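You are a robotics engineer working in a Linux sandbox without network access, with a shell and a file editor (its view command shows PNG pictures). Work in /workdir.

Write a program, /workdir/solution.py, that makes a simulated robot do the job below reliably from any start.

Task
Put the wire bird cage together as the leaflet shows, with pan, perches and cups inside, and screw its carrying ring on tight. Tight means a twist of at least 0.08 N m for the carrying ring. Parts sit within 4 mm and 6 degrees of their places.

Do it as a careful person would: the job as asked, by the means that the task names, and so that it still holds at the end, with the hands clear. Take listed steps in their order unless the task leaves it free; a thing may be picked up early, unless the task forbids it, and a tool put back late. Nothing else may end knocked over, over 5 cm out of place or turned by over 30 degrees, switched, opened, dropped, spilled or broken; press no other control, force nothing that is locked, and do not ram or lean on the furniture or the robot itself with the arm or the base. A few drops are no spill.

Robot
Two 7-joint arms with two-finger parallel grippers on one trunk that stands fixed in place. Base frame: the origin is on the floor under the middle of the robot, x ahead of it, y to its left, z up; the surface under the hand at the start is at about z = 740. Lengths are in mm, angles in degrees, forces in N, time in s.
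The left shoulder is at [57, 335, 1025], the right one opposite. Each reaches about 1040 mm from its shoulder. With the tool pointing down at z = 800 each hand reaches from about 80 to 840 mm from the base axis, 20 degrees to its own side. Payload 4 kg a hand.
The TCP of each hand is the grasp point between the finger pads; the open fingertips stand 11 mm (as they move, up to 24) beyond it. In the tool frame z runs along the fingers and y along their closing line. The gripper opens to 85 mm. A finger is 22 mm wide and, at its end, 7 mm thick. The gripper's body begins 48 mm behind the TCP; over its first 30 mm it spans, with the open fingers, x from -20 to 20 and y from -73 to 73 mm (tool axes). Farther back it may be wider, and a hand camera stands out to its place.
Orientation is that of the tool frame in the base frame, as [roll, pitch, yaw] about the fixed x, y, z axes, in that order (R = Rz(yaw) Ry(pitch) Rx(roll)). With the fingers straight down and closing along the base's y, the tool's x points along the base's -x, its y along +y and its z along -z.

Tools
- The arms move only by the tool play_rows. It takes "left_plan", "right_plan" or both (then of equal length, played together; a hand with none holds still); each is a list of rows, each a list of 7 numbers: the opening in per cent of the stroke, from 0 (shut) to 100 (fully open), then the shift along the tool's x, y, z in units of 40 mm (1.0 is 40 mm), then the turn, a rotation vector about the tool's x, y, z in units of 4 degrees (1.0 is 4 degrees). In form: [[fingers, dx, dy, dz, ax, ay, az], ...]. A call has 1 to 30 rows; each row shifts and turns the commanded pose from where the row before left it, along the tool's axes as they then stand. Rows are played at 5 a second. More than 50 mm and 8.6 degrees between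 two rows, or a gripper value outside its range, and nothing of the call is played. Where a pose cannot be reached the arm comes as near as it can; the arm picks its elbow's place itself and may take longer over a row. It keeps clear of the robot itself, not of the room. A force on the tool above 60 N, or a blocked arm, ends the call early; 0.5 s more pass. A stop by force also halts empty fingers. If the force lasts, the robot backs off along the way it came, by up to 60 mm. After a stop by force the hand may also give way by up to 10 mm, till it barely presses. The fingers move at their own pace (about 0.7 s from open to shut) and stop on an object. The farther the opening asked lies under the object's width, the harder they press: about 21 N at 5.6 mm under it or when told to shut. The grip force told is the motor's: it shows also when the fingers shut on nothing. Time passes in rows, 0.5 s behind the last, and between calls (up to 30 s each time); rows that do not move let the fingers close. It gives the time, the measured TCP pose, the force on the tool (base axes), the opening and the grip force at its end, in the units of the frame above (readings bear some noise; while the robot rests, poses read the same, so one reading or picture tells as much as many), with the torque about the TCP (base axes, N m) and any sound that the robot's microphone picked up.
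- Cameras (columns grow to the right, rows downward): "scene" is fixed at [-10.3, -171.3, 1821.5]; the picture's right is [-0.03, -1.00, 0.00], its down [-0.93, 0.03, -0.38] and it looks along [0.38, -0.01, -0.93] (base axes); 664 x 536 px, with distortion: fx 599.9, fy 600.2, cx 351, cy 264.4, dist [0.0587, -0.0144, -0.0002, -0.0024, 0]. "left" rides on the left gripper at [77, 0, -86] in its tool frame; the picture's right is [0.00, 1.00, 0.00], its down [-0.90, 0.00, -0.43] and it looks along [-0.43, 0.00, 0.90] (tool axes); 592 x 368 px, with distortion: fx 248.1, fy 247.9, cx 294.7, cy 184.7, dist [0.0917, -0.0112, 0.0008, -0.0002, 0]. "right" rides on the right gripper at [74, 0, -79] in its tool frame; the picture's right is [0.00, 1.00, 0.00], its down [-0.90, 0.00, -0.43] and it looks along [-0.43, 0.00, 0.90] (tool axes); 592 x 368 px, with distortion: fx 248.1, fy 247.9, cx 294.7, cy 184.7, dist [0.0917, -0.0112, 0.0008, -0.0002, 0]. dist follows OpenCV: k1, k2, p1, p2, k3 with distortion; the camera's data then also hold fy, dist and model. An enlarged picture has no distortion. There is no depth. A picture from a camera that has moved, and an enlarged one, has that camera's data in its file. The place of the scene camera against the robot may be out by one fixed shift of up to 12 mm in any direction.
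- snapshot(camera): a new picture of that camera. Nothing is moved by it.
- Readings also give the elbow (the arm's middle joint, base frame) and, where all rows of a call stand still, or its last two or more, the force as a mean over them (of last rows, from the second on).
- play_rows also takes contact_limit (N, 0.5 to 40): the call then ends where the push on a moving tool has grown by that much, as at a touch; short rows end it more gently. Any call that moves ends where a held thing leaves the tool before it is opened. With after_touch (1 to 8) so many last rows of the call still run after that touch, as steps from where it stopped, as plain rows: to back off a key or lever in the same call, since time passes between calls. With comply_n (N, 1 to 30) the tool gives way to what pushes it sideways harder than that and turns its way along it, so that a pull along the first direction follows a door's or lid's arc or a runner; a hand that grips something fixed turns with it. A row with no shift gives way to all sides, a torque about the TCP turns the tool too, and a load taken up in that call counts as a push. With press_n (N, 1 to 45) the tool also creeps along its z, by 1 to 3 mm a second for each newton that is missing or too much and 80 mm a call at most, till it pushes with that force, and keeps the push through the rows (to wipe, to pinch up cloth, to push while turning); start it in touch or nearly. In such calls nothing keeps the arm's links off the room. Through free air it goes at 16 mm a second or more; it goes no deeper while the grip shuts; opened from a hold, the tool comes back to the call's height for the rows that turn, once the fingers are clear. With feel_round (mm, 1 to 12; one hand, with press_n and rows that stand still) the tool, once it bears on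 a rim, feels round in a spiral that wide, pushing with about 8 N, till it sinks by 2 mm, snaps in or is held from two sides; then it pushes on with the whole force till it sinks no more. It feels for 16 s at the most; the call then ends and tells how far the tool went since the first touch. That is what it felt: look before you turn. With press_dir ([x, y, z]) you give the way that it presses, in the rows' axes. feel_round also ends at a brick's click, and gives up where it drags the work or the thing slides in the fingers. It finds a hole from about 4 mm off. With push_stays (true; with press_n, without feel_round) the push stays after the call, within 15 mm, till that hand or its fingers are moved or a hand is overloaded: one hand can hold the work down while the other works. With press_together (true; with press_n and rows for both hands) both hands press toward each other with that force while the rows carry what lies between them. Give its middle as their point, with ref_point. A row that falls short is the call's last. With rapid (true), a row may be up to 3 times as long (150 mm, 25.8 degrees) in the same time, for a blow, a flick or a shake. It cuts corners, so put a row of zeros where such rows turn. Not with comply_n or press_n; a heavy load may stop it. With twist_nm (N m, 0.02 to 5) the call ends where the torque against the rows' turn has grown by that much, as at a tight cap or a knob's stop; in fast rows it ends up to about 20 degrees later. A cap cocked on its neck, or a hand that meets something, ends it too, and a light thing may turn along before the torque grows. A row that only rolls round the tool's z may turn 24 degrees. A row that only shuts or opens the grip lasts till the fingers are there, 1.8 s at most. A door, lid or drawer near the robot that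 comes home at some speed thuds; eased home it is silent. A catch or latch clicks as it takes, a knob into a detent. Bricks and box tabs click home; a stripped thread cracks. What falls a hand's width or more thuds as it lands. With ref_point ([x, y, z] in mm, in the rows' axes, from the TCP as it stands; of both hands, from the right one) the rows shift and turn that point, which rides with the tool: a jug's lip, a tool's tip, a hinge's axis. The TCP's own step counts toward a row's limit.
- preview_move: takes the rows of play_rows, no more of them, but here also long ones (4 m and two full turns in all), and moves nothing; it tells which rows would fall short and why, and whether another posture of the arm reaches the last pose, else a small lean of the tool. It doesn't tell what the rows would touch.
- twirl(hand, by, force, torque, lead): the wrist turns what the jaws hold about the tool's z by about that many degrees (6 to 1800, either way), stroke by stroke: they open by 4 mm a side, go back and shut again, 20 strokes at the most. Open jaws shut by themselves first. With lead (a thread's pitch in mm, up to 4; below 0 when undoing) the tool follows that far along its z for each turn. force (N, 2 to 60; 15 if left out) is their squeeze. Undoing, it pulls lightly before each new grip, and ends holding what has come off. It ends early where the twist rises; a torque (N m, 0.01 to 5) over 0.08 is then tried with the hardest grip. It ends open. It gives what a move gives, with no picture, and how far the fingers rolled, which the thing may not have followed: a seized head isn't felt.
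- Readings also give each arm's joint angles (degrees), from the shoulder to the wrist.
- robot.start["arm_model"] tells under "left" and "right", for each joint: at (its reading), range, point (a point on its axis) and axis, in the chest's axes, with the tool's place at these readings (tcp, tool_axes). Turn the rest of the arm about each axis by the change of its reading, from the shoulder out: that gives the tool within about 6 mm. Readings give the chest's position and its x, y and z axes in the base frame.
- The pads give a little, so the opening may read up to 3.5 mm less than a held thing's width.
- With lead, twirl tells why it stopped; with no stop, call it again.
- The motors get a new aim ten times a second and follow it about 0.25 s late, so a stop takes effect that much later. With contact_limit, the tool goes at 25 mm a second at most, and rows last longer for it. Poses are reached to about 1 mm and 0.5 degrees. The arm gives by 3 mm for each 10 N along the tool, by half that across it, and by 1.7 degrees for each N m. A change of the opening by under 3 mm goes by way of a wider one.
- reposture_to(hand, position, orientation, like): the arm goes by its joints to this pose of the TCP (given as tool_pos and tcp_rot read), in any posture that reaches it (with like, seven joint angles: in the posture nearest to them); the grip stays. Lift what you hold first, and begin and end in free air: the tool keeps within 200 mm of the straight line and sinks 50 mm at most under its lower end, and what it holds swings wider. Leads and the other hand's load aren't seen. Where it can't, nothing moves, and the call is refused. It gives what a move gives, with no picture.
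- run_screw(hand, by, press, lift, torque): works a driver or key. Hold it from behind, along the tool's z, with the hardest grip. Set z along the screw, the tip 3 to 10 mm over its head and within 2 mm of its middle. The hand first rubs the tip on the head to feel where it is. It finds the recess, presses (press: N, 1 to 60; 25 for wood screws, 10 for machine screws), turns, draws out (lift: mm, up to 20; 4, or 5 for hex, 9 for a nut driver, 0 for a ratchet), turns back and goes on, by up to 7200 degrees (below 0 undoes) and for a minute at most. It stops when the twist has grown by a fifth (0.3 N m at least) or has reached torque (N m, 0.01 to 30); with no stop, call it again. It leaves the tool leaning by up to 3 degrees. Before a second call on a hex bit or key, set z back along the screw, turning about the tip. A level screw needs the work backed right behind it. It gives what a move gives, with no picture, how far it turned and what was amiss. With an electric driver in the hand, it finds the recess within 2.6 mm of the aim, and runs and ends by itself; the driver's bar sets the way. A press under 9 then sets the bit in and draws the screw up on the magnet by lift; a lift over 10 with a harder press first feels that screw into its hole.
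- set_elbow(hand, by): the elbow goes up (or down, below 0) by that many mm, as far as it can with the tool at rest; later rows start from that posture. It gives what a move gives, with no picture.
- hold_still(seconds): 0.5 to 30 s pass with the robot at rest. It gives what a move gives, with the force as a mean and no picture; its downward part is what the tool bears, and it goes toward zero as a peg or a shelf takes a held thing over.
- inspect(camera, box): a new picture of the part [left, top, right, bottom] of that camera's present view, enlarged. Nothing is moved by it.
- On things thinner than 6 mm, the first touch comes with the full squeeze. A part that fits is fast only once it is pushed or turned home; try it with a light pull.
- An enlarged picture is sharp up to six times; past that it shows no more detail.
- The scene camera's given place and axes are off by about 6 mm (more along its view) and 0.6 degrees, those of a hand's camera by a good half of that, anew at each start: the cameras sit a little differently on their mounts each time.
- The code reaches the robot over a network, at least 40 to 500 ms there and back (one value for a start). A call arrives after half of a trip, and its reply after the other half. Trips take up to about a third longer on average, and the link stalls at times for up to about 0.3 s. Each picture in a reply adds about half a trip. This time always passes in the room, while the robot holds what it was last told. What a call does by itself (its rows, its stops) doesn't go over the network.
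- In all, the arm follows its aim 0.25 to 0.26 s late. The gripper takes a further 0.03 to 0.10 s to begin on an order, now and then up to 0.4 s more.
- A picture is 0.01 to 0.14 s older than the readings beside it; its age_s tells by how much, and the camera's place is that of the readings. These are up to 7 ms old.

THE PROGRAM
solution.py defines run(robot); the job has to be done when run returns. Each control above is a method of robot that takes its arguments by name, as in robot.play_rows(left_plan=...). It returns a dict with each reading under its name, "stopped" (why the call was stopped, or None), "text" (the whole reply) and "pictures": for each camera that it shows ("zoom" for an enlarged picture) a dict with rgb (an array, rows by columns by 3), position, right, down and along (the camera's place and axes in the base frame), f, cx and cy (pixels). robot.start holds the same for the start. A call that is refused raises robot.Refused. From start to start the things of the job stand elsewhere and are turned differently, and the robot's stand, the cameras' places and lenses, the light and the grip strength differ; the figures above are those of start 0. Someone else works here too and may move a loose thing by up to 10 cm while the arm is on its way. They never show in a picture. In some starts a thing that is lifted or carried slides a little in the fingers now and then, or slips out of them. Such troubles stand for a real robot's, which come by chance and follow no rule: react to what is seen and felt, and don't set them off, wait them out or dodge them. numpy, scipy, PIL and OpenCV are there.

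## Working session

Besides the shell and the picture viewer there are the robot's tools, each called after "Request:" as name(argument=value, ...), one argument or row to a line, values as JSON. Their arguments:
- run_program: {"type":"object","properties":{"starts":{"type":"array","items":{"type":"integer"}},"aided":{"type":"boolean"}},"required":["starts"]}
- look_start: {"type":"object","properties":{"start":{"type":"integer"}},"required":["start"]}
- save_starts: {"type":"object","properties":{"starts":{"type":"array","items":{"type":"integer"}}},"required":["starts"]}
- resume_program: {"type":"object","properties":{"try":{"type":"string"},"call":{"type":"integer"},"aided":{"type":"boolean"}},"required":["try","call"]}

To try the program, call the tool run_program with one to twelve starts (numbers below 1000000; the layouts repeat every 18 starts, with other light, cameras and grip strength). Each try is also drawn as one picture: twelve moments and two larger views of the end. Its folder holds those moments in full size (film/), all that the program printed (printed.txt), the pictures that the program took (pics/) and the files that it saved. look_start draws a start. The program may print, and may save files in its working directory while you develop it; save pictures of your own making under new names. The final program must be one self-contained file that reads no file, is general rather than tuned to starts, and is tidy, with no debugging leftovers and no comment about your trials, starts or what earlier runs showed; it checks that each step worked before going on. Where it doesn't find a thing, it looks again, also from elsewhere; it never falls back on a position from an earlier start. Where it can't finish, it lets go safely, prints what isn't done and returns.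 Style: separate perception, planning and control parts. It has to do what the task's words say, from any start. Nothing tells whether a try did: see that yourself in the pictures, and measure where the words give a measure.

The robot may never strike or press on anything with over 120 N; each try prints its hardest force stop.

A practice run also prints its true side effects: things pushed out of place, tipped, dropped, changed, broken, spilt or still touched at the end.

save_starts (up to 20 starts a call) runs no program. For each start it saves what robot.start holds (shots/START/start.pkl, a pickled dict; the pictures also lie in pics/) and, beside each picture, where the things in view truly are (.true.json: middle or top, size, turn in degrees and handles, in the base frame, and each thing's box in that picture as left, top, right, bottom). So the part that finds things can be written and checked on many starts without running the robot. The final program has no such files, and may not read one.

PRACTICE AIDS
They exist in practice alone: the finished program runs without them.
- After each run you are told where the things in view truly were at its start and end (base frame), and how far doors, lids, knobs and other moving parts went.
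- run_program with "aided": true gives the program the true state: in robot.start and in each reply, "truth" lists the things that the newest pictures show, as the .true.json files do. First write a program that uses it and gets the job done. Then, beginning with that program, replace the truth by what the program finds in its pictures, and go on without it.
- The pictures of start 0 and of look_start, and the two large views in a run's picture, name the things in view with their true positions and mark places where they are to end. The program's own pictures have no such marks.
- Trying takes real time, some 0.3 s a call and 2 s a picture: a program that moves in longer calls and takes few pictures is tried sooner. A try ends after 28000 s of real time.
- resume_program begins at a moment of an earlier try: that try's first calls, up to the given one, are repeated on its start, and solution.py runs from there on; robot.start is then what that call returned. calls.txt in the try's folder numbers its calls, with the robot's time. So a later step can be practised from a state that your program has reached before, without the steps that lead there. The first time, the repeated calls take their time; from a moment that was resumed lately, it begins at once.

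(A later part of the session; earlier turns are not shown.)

View /workdir/view/sheet0.png

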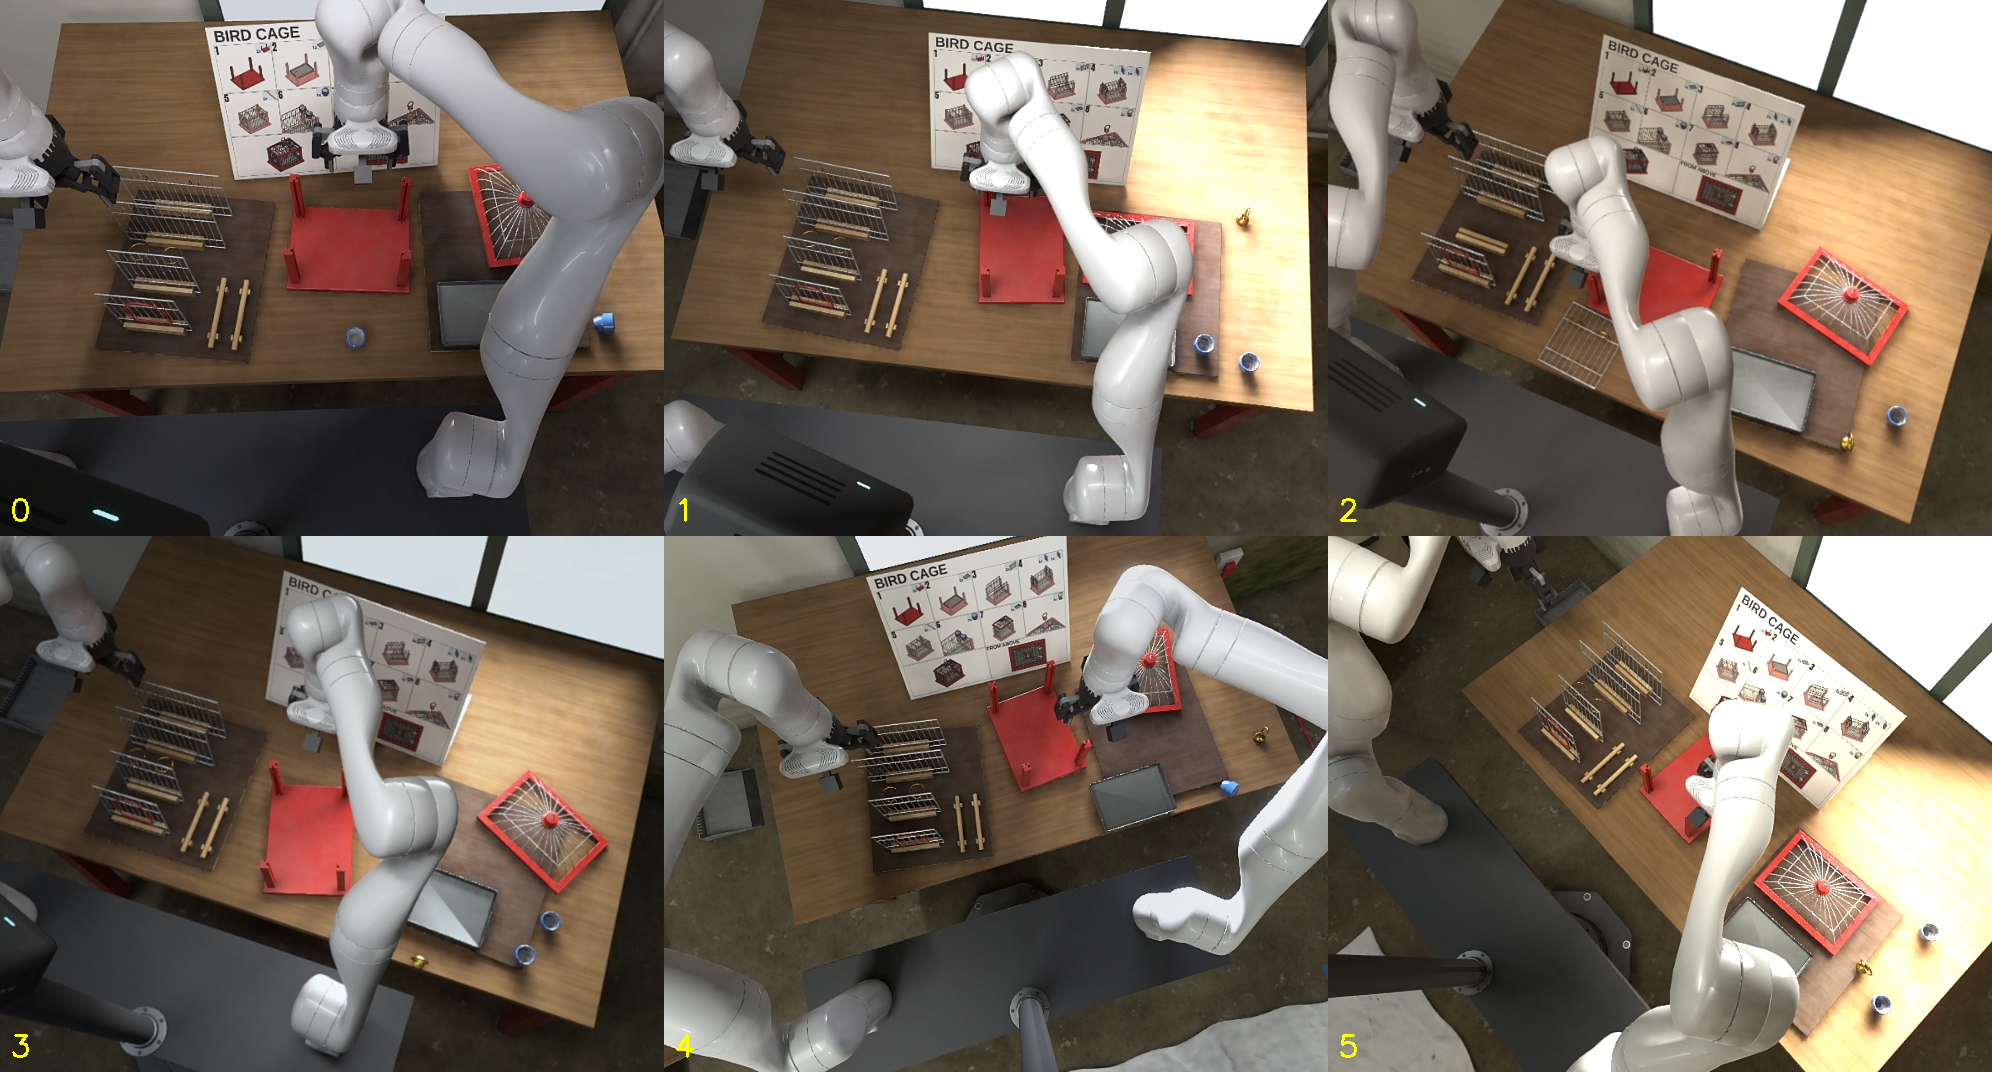

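View /workdir/view/sheet1.png

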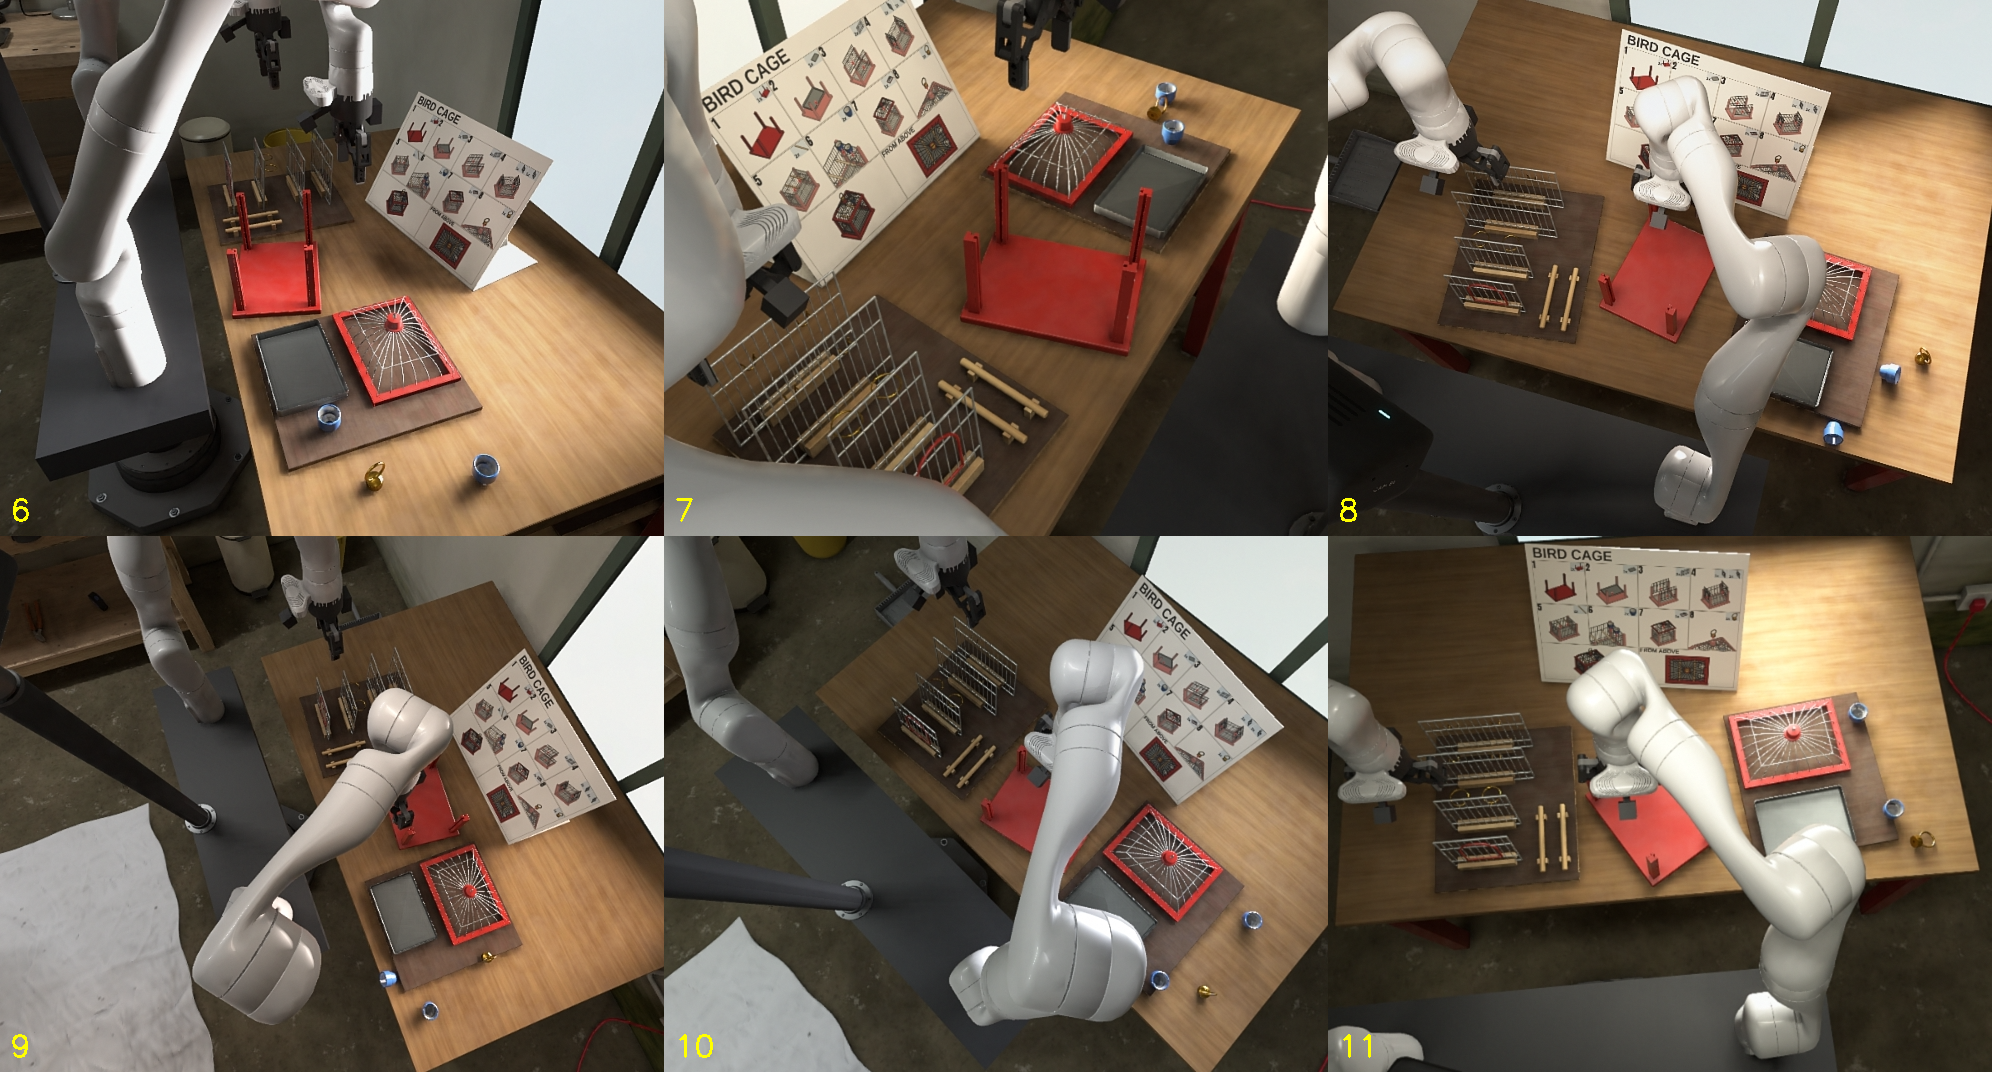

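View /workdir/view/sheet2.png

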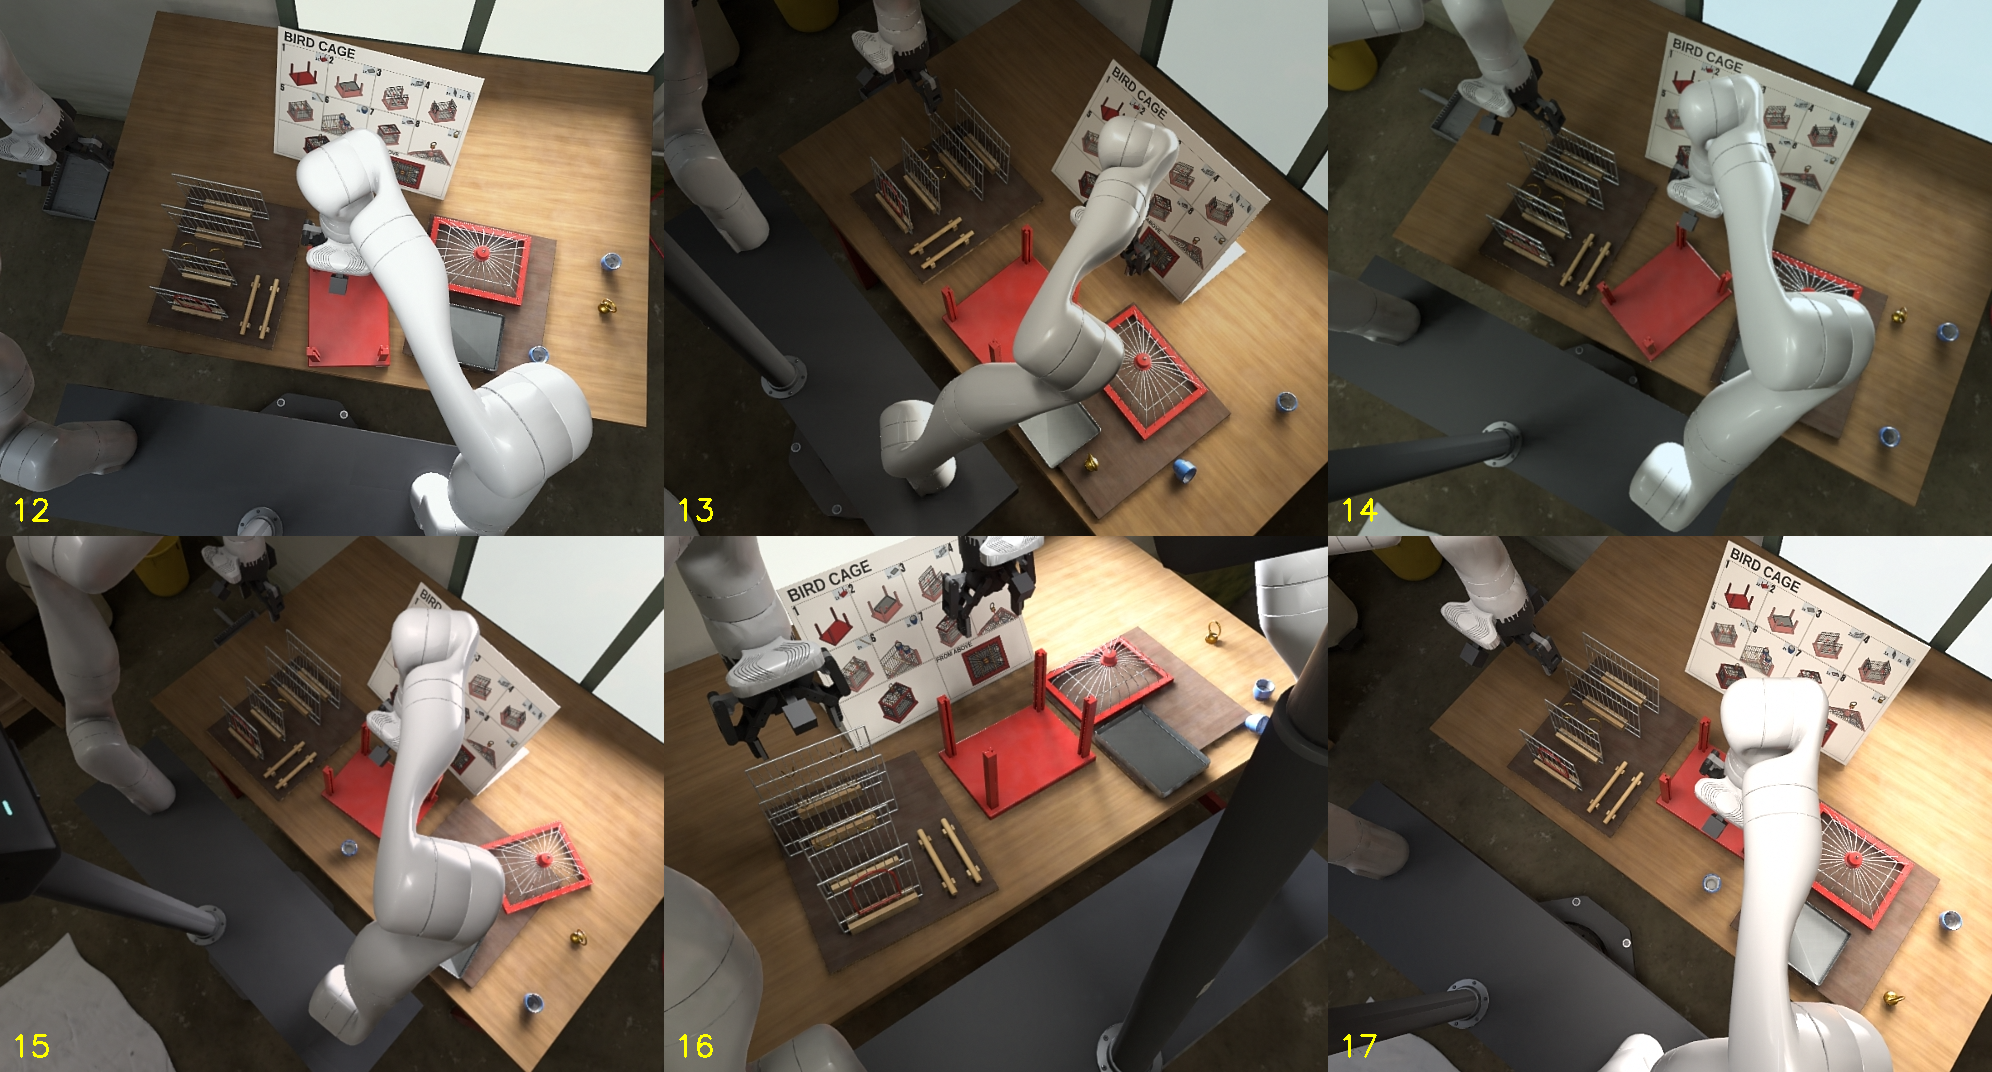

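```bash
cd /workdir && cat > solution.py <<'E'
import numpy as np, os, sys
from PIL import Image
def run(robot):
    print(os.getcwd(), os.listdir('.'), sys.version)
    print([m for m in dir(robot) if not m.startswith('_')])
    r=robot.inspect(camera='scene', box=[200,20,420,170])
    print(r['text']); print({k:(v if k!='pictures' else {c:{a:(b if a!='rgb' else b.shape) for a,b in p.items()} for c,p in v.items()}) for k,v in r.items() if k!='text'})
    for box in ([205,45,305,115],[305,30,405,100],[215,85,315,155],[310,70,410,140]):
        robot.inspect(camera='scene', box=box)
    r=robot.play_rows(right_plan=[[100,0,0,-0.5,0,0,0]])
    print(r['text']); print(r.keys(), r['pictures'].keys())
    r=robot.snapshot(camera='right')
    print(r['text']); print(r.keys(), r['pictures'].keys())
    r=robot.preview_move(right_plan=[[100,0,0,-0.5,0,0,0],[100,-20,0,0,0,0,0]])
    print(r['text']); print(r.keys())
    print(robot.start.get('truth'))
E
```

```text
(no output)
```

Request:
run_program(
  starts=[4],
  aided=true,
)

```text
start 4: the program ran to its end; ended at 4 s after 8 calls; force stops 0; side effects: none; picture: runs/003_start4/film.png
truly, at the start (base frame, mm): cage base middle [543.0, -194.0, 818.0], turned -175.0 degrees; tin pan middle [330.0, -371.0, 758.0], turned 91.0 degrees; cage roof middle [632.0, -503.0, 791.0], turned 169.0 degrees; long cage wall middle [609.0, 117.0, 819.0], turned -99.0 degrees; long cage wall middle [540.0, 127.0, 819.0], turned -99.0 degrees; ringed cage wall middle [463.0, 139.0, 817.0], turned -99.0 degrees; cage door wall middle [368.0, 153.0, 819.0], turned -99.0 degrees; wooden perch middle [382.0, 43.0, 764.0], turned -99.0 degrees; blue feed cup middle [289.0, -601.0, 757.0], turned 91.0 degrees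; wooden perch middle [376.0, 0.0, 764.0], turned -99.0 degrees; blue feed cup middle [601.0, -697.0, 756.0], turned -79.0 degrees; carrying ring middle [388.0, -723.0, 765.0], turned 158.0 degrees; parts board middle [472.0, 102.0, 755.0], turned -99.0 degrees; parts board middle [475.0, -470.0, 744.0], turned -90.0 degrees; leaflet middle [817.0, -132.0, 873.0], turned -91.0 degrees
truly, at the end (base frame, mm): cage base middle [543.0, -194.0, 818.0], turned -175.0 degrees; tin pan middle [330.0, -371.0, 758.0], turned 91.0 degrees; cage roof middle [632.0, -503.0, 791.0], turned 169.0 degrees; long cage wall middle [609.0, 117.0, 819.0], turned -99.0 degrees; long cage wall middle [540.0, 127.0, 819.0], turned -99.0 degrees; ringed cage wall middle [463.0, 139.0, 817.0], turned -99.0 degrees; cage door wall middle [368.0, 153.0, 819.0], turned -99.0 degrees; wooden perch middle [382.0, 43.0, 764.0], turned -99.0 degrees; blue feed cup middle [289.0, -601.0, 757.0], turned 91.0 degrees; wooden perch middle [376.0, 0.0, 764.0], turned -99.0 degrees; blue feed cup middle [601.0, -697.0, 756.0], turned -79.0 degrees; carrying ring middle [388.0, -723.0, 765.0], turned 158.0 degrees; parts board middle [472.0, 102.0, 755.0], turned -99.0 degrees; parts board middle [475.0, -470.0, 744.0], turned -90.0 degrees; leaflet middle [817.0, -132.0, 873.0], turned -91.0 degrees

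taken
dict_keys(['stopped', 'text', 'taken', 'truth', 'pictures']) dict_keys(['right'])
right hand would fall short: row 2 (row 2: joint 4, 6 at its end (1 is at the shoulder); short by 571.0 mm and 0.0 degrees; no clear posture reaches the last pose from here)
dict_keys(['stopped', 'text', 'right hand would fall short', 'truth', 'pictures'])
[{'name': 'cage base', 'centre': [543.0, -194.0, 818.0], 'size': [236.0, 176.0, 156.0], 'yaw': -175.0, 'tilt': 0, 'foot_top_z': [740.0, 896.0]}, {'name': 'tin pan', 'centre': [330.0, -371.0, 758.0], 'size': [181.0, 121.0, 18.0], 'yaw': 91.0, 'tilt': 0, 'foot_top_z': [749.0, 767.0]}, {'name': 'cage roof', 'centre': [632.0, -503.0, 791.0], 'size': [222.0, 162.0, 85.0], 'yaw': 169.0, 'tilt': 0, 'foot_top_z': [749.0, 834.0]}, {'name': 'long cage wall', 'centre': [609.0, 117.0, 819.0], 'size': [192.0, 11.0, 140.0], 'yaw': -99.0, 'tilt': 4, 'foot_top_z': [748.0, 889.0]}, {'name': 'long cage wall', 'centre': [540.0, 127.0, 819.0], 'size': [192.0, 11.0, 140.0], 'yaw': -99.0, 'tilt': 4, 'foot_top_z': [748.0, 889.0]}, {'name': 'ringed cage wall', 'centre': [463.0, 139.0, 817.0], 'size': [132.0, 42.0, 140.0], 'yaw': -99.0, 'tilt': 6, 'foot_top_z': [745.0, 888.0]}, {'name': 'cage door wall', 'centre': [368.0, 153.0, 819.0], 'size': [132.0, 4.0, 140.0], 'yaw': -99.0, 'tilt': 4, 'foot_top_z': [749.0, 889.0]}, {'name': 'wooden perch', 'centre': [382.0, 43.0, 764.0], 'size': [10.0, 134.0, 10.0], 'yaw': -99.0, 'tilt': 0, 'foot_top_z': [759.0, 769.0]}, {'name': 'blue feed cup', 'centre': [289.0, -601.0, 757.0], 'size': [37.0, 37.0, 32.0], 'yaw': 91.0, 'tilt': 65, 'foot_top_z': [727.0, 787.0]}, {'name': 'wooden perch', 'centre': [376.0, 0.0, 764.0], 'size': [10.0, 134.0, 10.0], 'yaw': -99.0, 'tilt': 0, 'foot_top_z': [759.0, 769.0]}, {'name': 'blue feed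 cup', 'centre': [601.0, -697.0, 756.0], 'size': [37.0, 37.0, 32.0], 'yaw': -79.0, 'tilt': 0, 'foot_top_z': [740.0, 772.0]}, {'name': 'carrying ring', 'centre': [388.0, -723.0, 765.0], 'size': [37.0, 24.0, 49.0], 'yaw': 158.0, 'tilt': 0, 'foot_top_z': [740.0, 789.0]}, {'name': 'parts board', 'centre': [472.0, 102.0, 755.0], 'size': [280.0, 330.0, 31.0], 'yaw': -99.0, 'tilt': 0, 'foot_top_z': [740.0, 771.0]}, {'name': 'parts board', 'centre': [475.0, -470.0, 744.0], 'size': [290.0, 330.0, 9.0], 'yaw': -90.0, 'tilt': 0, 'foot_top_z': [740.0, 749.0]}, {'name': 'leaflet', 'centre': [817.0, -132.0, 873.0], 'size': [420.0, 193.0, 265.0], 'yaw': -91.0, 'tilt': 0, 'foot_top_z': [740.0, 1005.0]}]
```

```bash
cd /workdir && find runs/003_start4 -type f | head -40; cut -c1-900 runs/003_start4/printed.txt | head -40; cat runs/003_start4/calls.txt
```

```text
runs/003_start4/film/01_0s.png
runs/003_start4/film/07_4s.png
runs/003_start4/film/03_0s.png
runs/003_start4/film/11_4s.png
runs/003_start4/film/09_4s.png
runs/003_start4/film/02_0s.png
runs/003_start4/film/08_4s.png
runs/003_start4/film/00_0s.png
runs/003_start4/film/10_4s.png
runs/003_start4/film/04_0s.png
runs/003_start4/film/05_0s.png
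runs/003_start4/film/06_4s.png
runs/003_start4/calls.txt
runs/003_start4/solution.py
runs/003_start4/printed.txt
runs/003_start4/pics/004_zoom.png
runs/003_start4/pics/000_scene.png
runs/003_start4/pics/003_zoom.json
runs/003_start4/pics/005_zoom.png
runs/003_start4/pics/007_right.json
runs/003_start4/pics/000_left.json
runs/003_start4/pics/000_left.png
runs/003_start4/pics/002_zoom.json
runs/003_start4/pics/000_scene.json
runs/003_start4/pics/000_right.png
runs/003_start4/pics/001_zoom.png
runs/003_start4/pics/001_zoom.json
runs/003_start4/pics/007_right.png
runs/003_start4/pics/004_zoom.json
runs/003_start4/pics/003_zoom.png
runs/003_start4/pics/002_zoom.png
runs/003_start4/pics/005_zoom.json
runs/003_start4/pics/000_right.json
runs/003_start4/film.png
/workdir/runs/003_start4 ['.link', 'solution.py', 'printed.txt', 'pics'] 3.13.15 (main, Aug  5 2026, 12:25:43) [GCC 15.3.0]
['Refused', 'start']
3.04 times; it has an f, cx and cy of its own
{'stopped': None, '3.04 times; it has an f, cx and cy of its own': '', 'truth': [{'name': 'cage base', 'centre': [543.0, -194.0, 818.0], 'size': [236.0, 176.0, 156.0], 'yaw': -175.0, 'tilt': 0, 'foot_top_z': [740.0, 896.0]}, {'name': 'tin pan', 'centre': [330.0, -371.0, 758.0], 'size': [181.0, 121.0, 18.0], 'yaw': 91.0, 'tilt': 0, 'foot_top_z': [749.0, 767.0]}, {'name': 'cage roof', 'centre': [632.0, -503.0, 791.0], 'size': [222.0, 162.0, 85.0], 'yaw': 169.0, 'tilt': 0, 'foot_top_z': [749.0, 834.0]}, {'name': 'long cage wall', 'centre': [609.0, 117.0, 819.0], 'size': [192.0, 11.0, 140.0], 'yaw': -99.0, 'tilt': 4, 'foot_top_z': [748.0, 889.0]}, {'name': 'long cage wall', 'centre': [540.0, 127.0, 819.0], 'size': [192.0, 11.0, 140.0], 'yaw': -99.0, 'tilt': 4, 'foot_top_z': [748.0, 889.0]}, {'name': 'ringed cage wall', 'centre': [463.0,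 139.0, 817.0], 'size': [132.0, 42.0, 140.0], 'yaw': -99
time_s: 3.0
left_tool_pos: [509.1, 189.8, 1047.0]
left_tcp_rot: [180.0, 0.0, 179.9]
left_wrist_force: [0.5, 0.3, 0.1]
left_moment: [-0.02, 0.01, -0.01]
left_finger_gap: 85.1
left_grasp_force: 0.0
left_joint angles: [-10.7, 29.4, -47.0, 76.7, 21.2, 82.8, 144.9]
left_elbow: [257.9, 372.6, 1392.0]
right_tool_pos: [472.3, -267.2, 1043.3]
right_tcp_rot: [180.0, 0.1, 179.9]
right_wrist_force: [0.0, -0.7, 0.4]
right_moment: [0.03, -0.03, -0.03]
right_finger_gap: 85.3
right_grasp_force: 0.0
right_joint angles: [-37.6, 37.0, -81.7, 87.3, 36.7, 87.1, 135.7]
right_elbow: [248.0, -489.5, 1365.4]
right joints allow a turn about the tool's z of: [350.0, -60.0]
chest position: [-0.1, -0.1, 1024.8]
chest axes: [[1.0, 0.0, 0.0], [0.0, 1.0, 0.0], [0.0, 0.0, 1.0]]
dict_keys(['stopped', 'text', 'time_s', 'left_tool_pos', 'left_tcp_rot', 'left_wrist_force', 'left_moment', 'left_finger_gap', 'left_grasp_force', 'left_joint angles', 'left_elbow', 'right_tool_pos', 'right_tcp_rot', 'right_wrist_force', 'right_moment', 'right_finger_gap', 'right_grasp_force', 'right_joint angles', 'right_elbow', "right joints allow a turn about the tool's z of", 'chest position', 'chest axes', 'truth', 'pictures']) dict_keys([])
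taken
dict_keys(['stopped', 'text', 'taken', 'truth', 'pictures']) dict_keys(['right'])
right hand would fall short: row 2 (row 2: joint 4, 6 at its end (1 is at the shoulder); short by 571.0 mm and 0.0 degrees; no clear posture reaches the last pose from here)
dict_keys(['stopped', 'text', 'right hand would fall short', 'truth', 'pictures'])
[{'name': 'cage base', 'centre': [543.0, -194.0, 818.0], 'size': [236.0, 176.0, 156.0], 'yaw': -175.0, 'tilt': 0, 'foot_top_z': [740.0, 896.0]}, {'name': 'tin pan', 'centre': [330.0, -371.0, 758.0], 'size': [181.0, 121.0, 18.0], 'yaw': 91.0, 'tilt': 0, 'foot_top_z': [749.0, 767.0]}, {'name': 'cage roof', 'centre': [632.0, -503.0, 791.0], 'size': [222.0, 162.0, 85.0], 'yaw': 169.0, 'tilt': 0, 'foot_top_z': [749.0, 834.0]}, {'name': 'long cage wall', 'centre': [609.0, 117.0, 819.0], 'size': [192.0, 11.0, 140.0], 'yaw': -99.0, 'tilt': 4, 'foot_top_z': [748.0, 889.0]}, {'name': 'long cage wall', 'centre': [540.0, 127.0, 819.0], 'size': [192.0, 11.0, 140.0], 'yaw': -99.0, 'tilt': 4, 'foot_top_z': [748.0, 889.0]}, {'name': 'ringed cage wall', 'centre': [463.0, 139.0, 817.0], 'size': [132.0, 42.0, 140.0], 'yaw': -99.0, 'tilt': 6, 'foot_top_z': [745.0, 888.0]}, {'name': 'cage door wall', 'centre
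1 0.2 s inspect
2 0.6 s inspect
3 1.0 s inspect
4 1.4 s inspect
5 1.9 s inspect
6 3.0 s play_rows
7 3.2 s snapshot
8 3.6 s preview_move
```

View /workdir/runs/003_start4/film.png

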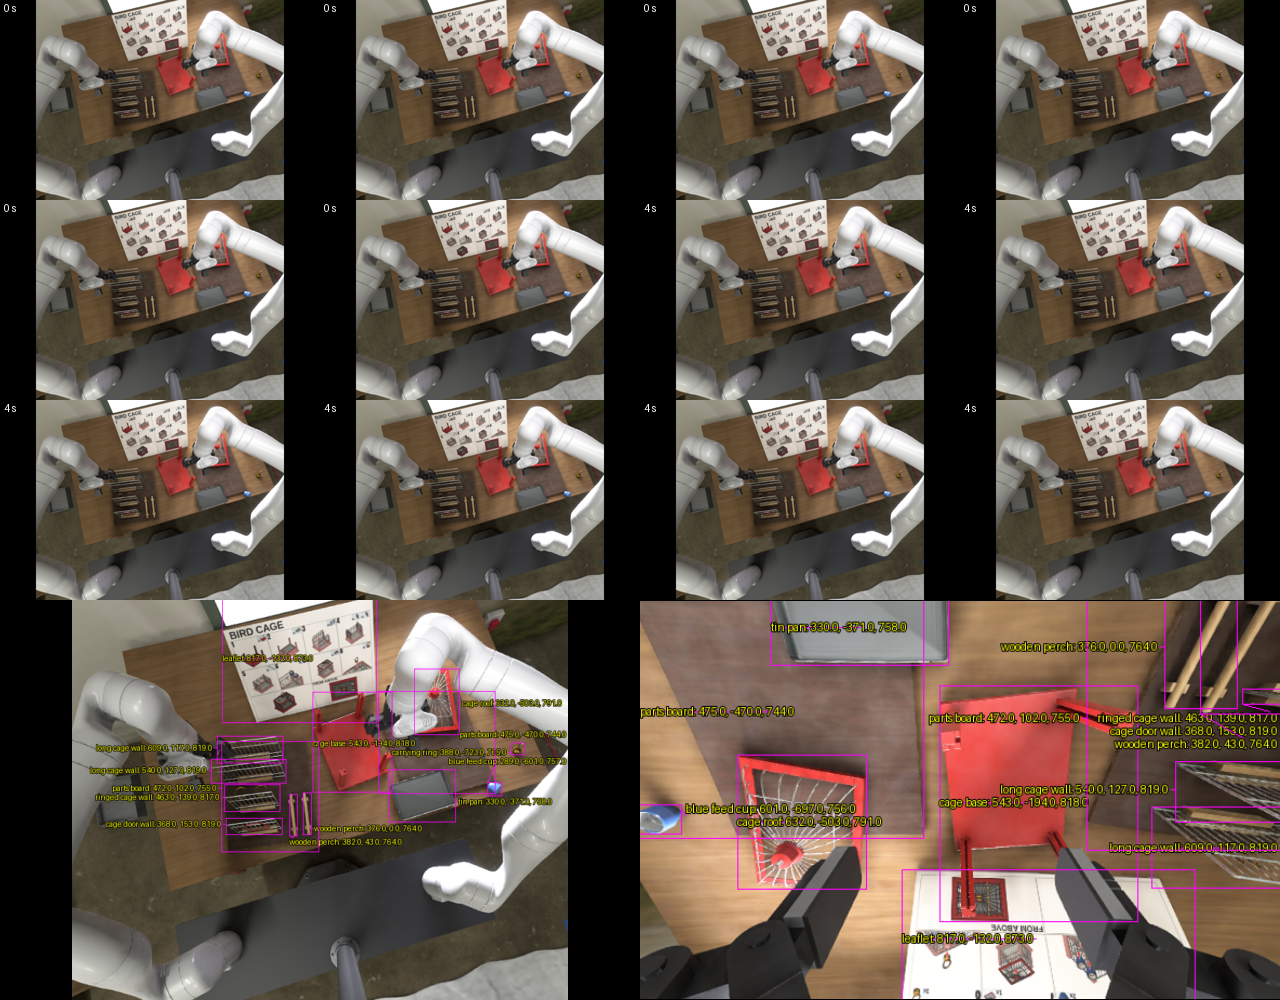

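View /workdir/runs/003_start4/pics/001_zoom.png

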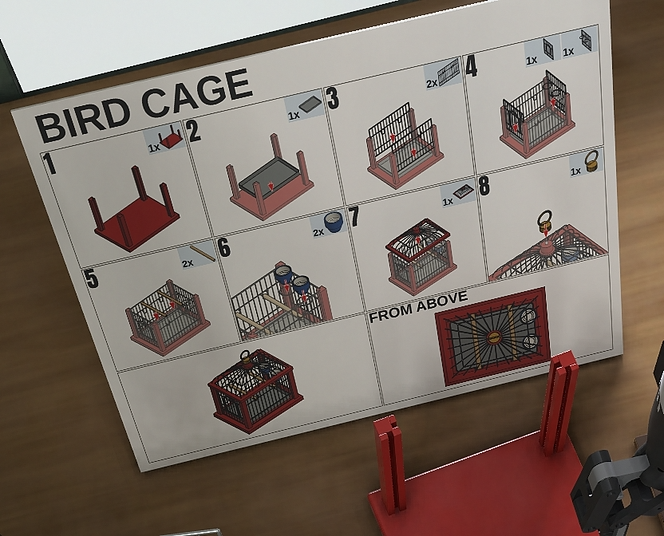

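```bash
cd /workdir && cat runs/003_start4/pics/001_zoom.json; python3 -c "
from PIL import Image
import glob
for f in sorted(glob.glob('runs/003_start4/pics/*.png')): print(f,Image.open(f).size)"
```

```text
{"position": [182.6, -19.3, 1839.1], "right": [-0.2798, -0.96, 0.0], "down": [-0.9404, 0.2741, -0.2011], "along": [0.1931, -0.0563, -0.9796], "f": 1402.8, "cx": 454.4, "cy": 776.1, "age_s": 0.095}runs/003_start4/pics/000_left.png (592, 368)
runs/003_start4/pics/000_right.png (592, 368)
runs/003_start4/pics/000_scene.png (664, 536)
runs/003_start4/pics/001_zoom.png (664, 536)
runs/003_start4/pics/002_zoom.png (664, 536)
runs/003_start4/pics/003_zoom.png (664, 536)
runs/003_start4/pics/004_zoom.png (664, 536)
runs/003_start4/pics/005_zoom.png (664, 536)
runs/003_start4/pics/007_right.png (592, 368)
```

```bash
cd /workdir && cat > dev/ex.py <<'E'
import numpy as np, time
from scipy.spatial.transform import Rotation as Rot
from PIL import Image
np.set_printoptions(precision=2, suppress=True, linewidth=160)
def Rz(a): return Rot.from_euler('z',a,degrees=True).as_matrix()
def Ry(a): return Rot.from_euler('y',a,degrees=True).as_matrix()
def Rx(a): return Rot.from_euler('x',a,degrees=True).as_matrix()
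DOWN=np.diag([-1.,1,-1])
CAMOFF={'left':np.array([77,0,-86.]),'right':np.array([74,0,-79.])}
class X:
    def __init__(s,robot):
        s.r=robot; s.last=robot.start; s.grip={'left':100,'right':100}; s.n=0
    def pose(s,h):
        return np.array(s.last[h+'_tool_pos'],float), Rot.from_euler('xyz',s.last[h+'_tcp_rot'],degrees=True).as_matrix()
    def rows(s,h,p1,R1,step=45,astep=8,p0=None,R0=None):
        if p0 is None: p0,R0=s.pose(h)
        rv=Rot.from_matrix(R0.T@R1).as_rotvec(degrees=True)
        n=max(1,int(np.ceil(np.linalg.norm(p1-p0)/step)),int(np.ceil(np.linalg.norm(rv)/astep)))
        out=[];R=R0;dR=Rot.from_rotvec(rv/n,degrees=True).as_matrix()
        for i in range(n):
            d=R.T@((p1-p0)/n)
            out.append([s.grip[h],*map(float,d/40),*map(float,rv/n/4)]); R=R@dR
        return out
    def play(s,h,rows,**k):
        for i in range(0,len(rows),30):
            s.last=s.r.play_rows(**{h+'_plan':rows[i:i+30]},**k)
            if s.last['stopped']: print('STOPPED',s.last['stopped']); break
        return s.last
    def go(s,h,p,R=None,step=45,astep=8,v=True,**k):
        p=np.array(p,float)
        if R is None: R=s.pose(h)[1]
        s.play(h,s.rows(h,p,R,step,astep),**k)
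        q,Q=s.pose(h)
        if v: print(h,'go',p,'err',q-p,Rot.from_matrix(Q@R.T).as_rotvec(degrees=True),'F',s.last[h+'_wrist_force'],'M',s.last[h+'_moment'],'gap',s.last[h+'_finger_gap'],'J',s.last[h+'_joint angles'],'t',s.last['time_s'])
        return s.last
    def fingers(s,h,g,n=1):
        s.grip[h]=g; s.play(h,[[g,0,0,0,0,0,0]]*n); print(h,'fingers',g,s.last[h+'_finger_gap'],s.last[h+'_grasp_force'],s.last[h+'_wrist_force'])
    def save(s,pic,name):
        import pickle
        name=f'{s.n:03d}_{name}'; s.n+=1
        Image.fromarray(pic['rgb']).save(name+'.png'); pic=dict(pic); pic['tool']={h:s.pose(h) for h in('left','right')}; pic['truth']=s.truth; pickle.dump(pic,open(name+'.pkl','wb'))
    def snap(s,c,name):
        r=s.r.snapshot(camera=c); s.truth=r.get('truth'); p=r['pictures'][c]; s.save(p,name); return p
    def zoom(s,c,box,name):
        r=s.r.inspect(camera=c,box=[int(round(b)) for b in box]); s.truth=r.get('truth'); p=r['pictures']['zoom']; s.save(p,name); return p
    def campose(s,h,target,dist,yaw,elev):
        "tool pose so that camera looks at target; yaw = horizontal look direction, elev = degrees below horizontal"
        R=Rz(yaw)@Ry(-(90-25.5-elev))@DOWN
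        along=R@np.array([-0.43,0,0.903])
        return np.array(target)-dist*along-R@CAMOFF[h],R
    def zoom_at(s,c,pic,P,z,name):
        d=np.array(P)-pic['position']; u=pic['cx']+pic['f']*d@pic['right']/(d@pic['along']); v=pic['cy']+pic['f']*d@pic['down']/(d@pic['along'])
        H,W=pic['rgb'].shape[:2]; w,h=W/z/2,H/z/2
        u=np.clip(u,w,W-w); v=np.clip(v,h,H-h)
        return s.zoom(c,[u-w,v-h,u+w,v+h],name)
def thing(robot,name,i=0):
    return [t for t in robot.start['truth'] if t['name']==name][i]
E
cat > dev/e1.py <<'E'
def run(robot):
    x=X(robot); h='right'
    n=np.array([-0.89,0,0.45]); up=np.array([0.45,0,0.89]); c=np.array([788,-132,873.])
    p,R=x.campose(h,c+up*20,270,0,27)
    x.go(h,p+[-60,0,60],R); x.go(h,p,R); x.go(h,p,R); x.go(h,p,R)
    pic=x.snap(h,'leaf')
    for row,v in enumerate((65,-20)):
        for col in range(4):
            x.zoom_at(h,pic,c+up*v+np.array([0,150-100*col,0]),3.6,f'step{row*4+col+1}')
    x.zoom_at(h,pic,c+up*-100+np.array([0,100,0]),3.6,'fin')
    x.zoom_at(h,pic,c+up*-100+np.array([0,-100,0]),3.6,'above')
E
cat dev/ex.py dev/e1.py > solution.py
```

```text
(no output)
```

Request:
run_program(
  starts=[4],
  aided=true,
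)

```text
start 4: the program ran to its end; ended at 12 s after 15 calls; force stops 0; side effects: none; picture: runs/004_start4/film.png
truly, at the start (base frame, mm): cage base middle [543.0, -194.0, 818.0], turned -175.0 degrees; tin pan middle [330.0, -371.0, 758.0], turned 91.0 degrees; cage roof middle [632.0, -503.0, 791.0], turned 169.0 degrees; long cage wall middle [609.0, 117.0, 819.0], turned -99.0 degrees; long cage wall middle [540.0, 127.0, 819.0], turned -99.0 degrees; ringed cage wall middle [463.0, 139.0, 817.0], turned -99.0 degrees; cage door wall middle [368.0, 153.0, 819.0], turned -99.0 degrees; wooden perch middle [382.0, 43.0, 764.0], turned -99.0 degrees; blue feed cup middle [289.0, -601.0, 757.0], turned 91.0 degrees; wooden perch middle [376.0, 0.0, 764.0], turned -99.0 degrees; blue feed cup middle [601.0, -697.0, 756.0], turned -79.0 degrees; carrying ring middle [388.0, -723.0, 765.0], turned 158.0 degrees; parts board middle [472.0, 102.0, 755.0], turned -99.0 degrees; parts board middle [475.0, -470.0, 744.0], turned -90.0 degrees; leaflet middle [817.0, -132.0, 873.0], turned -91.0 degrees
truly, at the end (base frame, mm): cage base middle [543.0, -194.0, 818.0], turned -175.0 degrees; tin pan middle [330.0, -371.0, 758.0], turned 91.0 degrees; cage roof middle [632.0, -503.0, 791.0], turned 169.0 degrees; long cage wall middle [609.0, 117.0, 819.0], turned -99.0 degrees; long cage wall middle [540.0, 127.0, 819.0], turned -99.0 degrees; ringed cage wall middle [463.0, 139.0, 817.0], turned -99.0 degrees; cage door wall middle [368.0, 153.0, 819.0], turned -99.0 degrees; wooden perch middle [382.0, 43.0, 764.0], turned -99.0 degrees; wooden perch middle [376.0, 0.0, 764.0], turned -99.0 degrees; blue feed cup middle [601.0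, -697.0, 756.0], turned -79.0 degrees; leaflet middle [817.0, -132.0, 873.0], turned -91.0 degrees; parts board middle [472.0, 102.0, 755.0], turned -99.0 degrees
right go [ 603.27 -132.   1055.92] err [-0.27 -2.1   0.68] [0.08 0.2  0.16] F [0.8, -0.8, -0.8] M [0.01, -0.04, 0.01] gap 85.3 J [-15.4, 31.0, -67.8, 95.9, 67.2, 57.9, 105.8] t 2.0
right go [ 663.27 -132.    995.92] err [-1.87  0.1  -0.62] [-0.  -0.1 -0.1] F [0.3, 0.0, -0.3] M [-0.01, 0.02, 0.05] gap 85.3 J [-9.7, 39.9, -59.5, 92.9, 76.2, 53.8, 102.2] t 3.4
right go [ 663.27 -132.    995.92] err [0.93 0.3  0.08] [-0.  -0.2 -0.1] F [-0.6, -0.7, 0.1] M [-0.05, 0.0, -0.02] gap 85.3 J [-9.6, 40.1, -59.4, 92.3, 76.1, 53.9, 102.6] t 4.4
right go [ 663.27 -132.    995.92] err [ 0.83  0.3  -0.12] [-0.  -0.2 -0.1] F [-0.5, 0.1, 0.2] M [0.0, 0.0, -0.02] gap 85.3 J [-9.6, 40.1, -59.4, 92.4, 76.1, 53.9, 102.6] t 5.3
```

```bash
cd /workdir && cat > dev/mont.py <<'E'
import sys,glob,numpy as np,cv2,os
# usage: mont.py out cols scale rot files...
out,cols,scale,rot=sys.argv[1],int(sys.argv[2]),float(sys.argv[3]),int(sys.argv[4])
ims=[]
for f in sys.argv[5:]:
    im=cv2.imread(f)
    if rot: im=im[::-1,::-1].copy()
    im=cv2.resize(im,None,fx=scale,fy=scale,interpolation=cv2.INTER_CUBIC if scale>1 else cv2.INTER_AREA)
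    cv2.putText(im,os.path.basename(f)[:-4],(4,im.shape[0]-6),0,0.45,(0,255,255),1)
    ims.append(im)
H=max(i.shape[0] for i in ims);W=max(i.shape[1] for i in ims)
ims=[cv2.copyMakeBorder(i,0,H-i.shape[0],0,W-i.shape[1],0) for i in ims]
while len(ims)%cols: ims.append(np.zeros_like(ims[0]))
cv2.imwrite(out,np.vstack([np.hstack(ims[i:i+cols]) for i in range(0,len(ims),cols)]))
E
python3 dev/mont.py view/a.png 2 1.4 1 runs/004_start4/00[1-4]*.png; python3 dev/mont.py view/b.png 2 1.4 1 runs/004_start4/00[5-9]*.png runs/004_start4/010*.png
```

```text
(no output)
```

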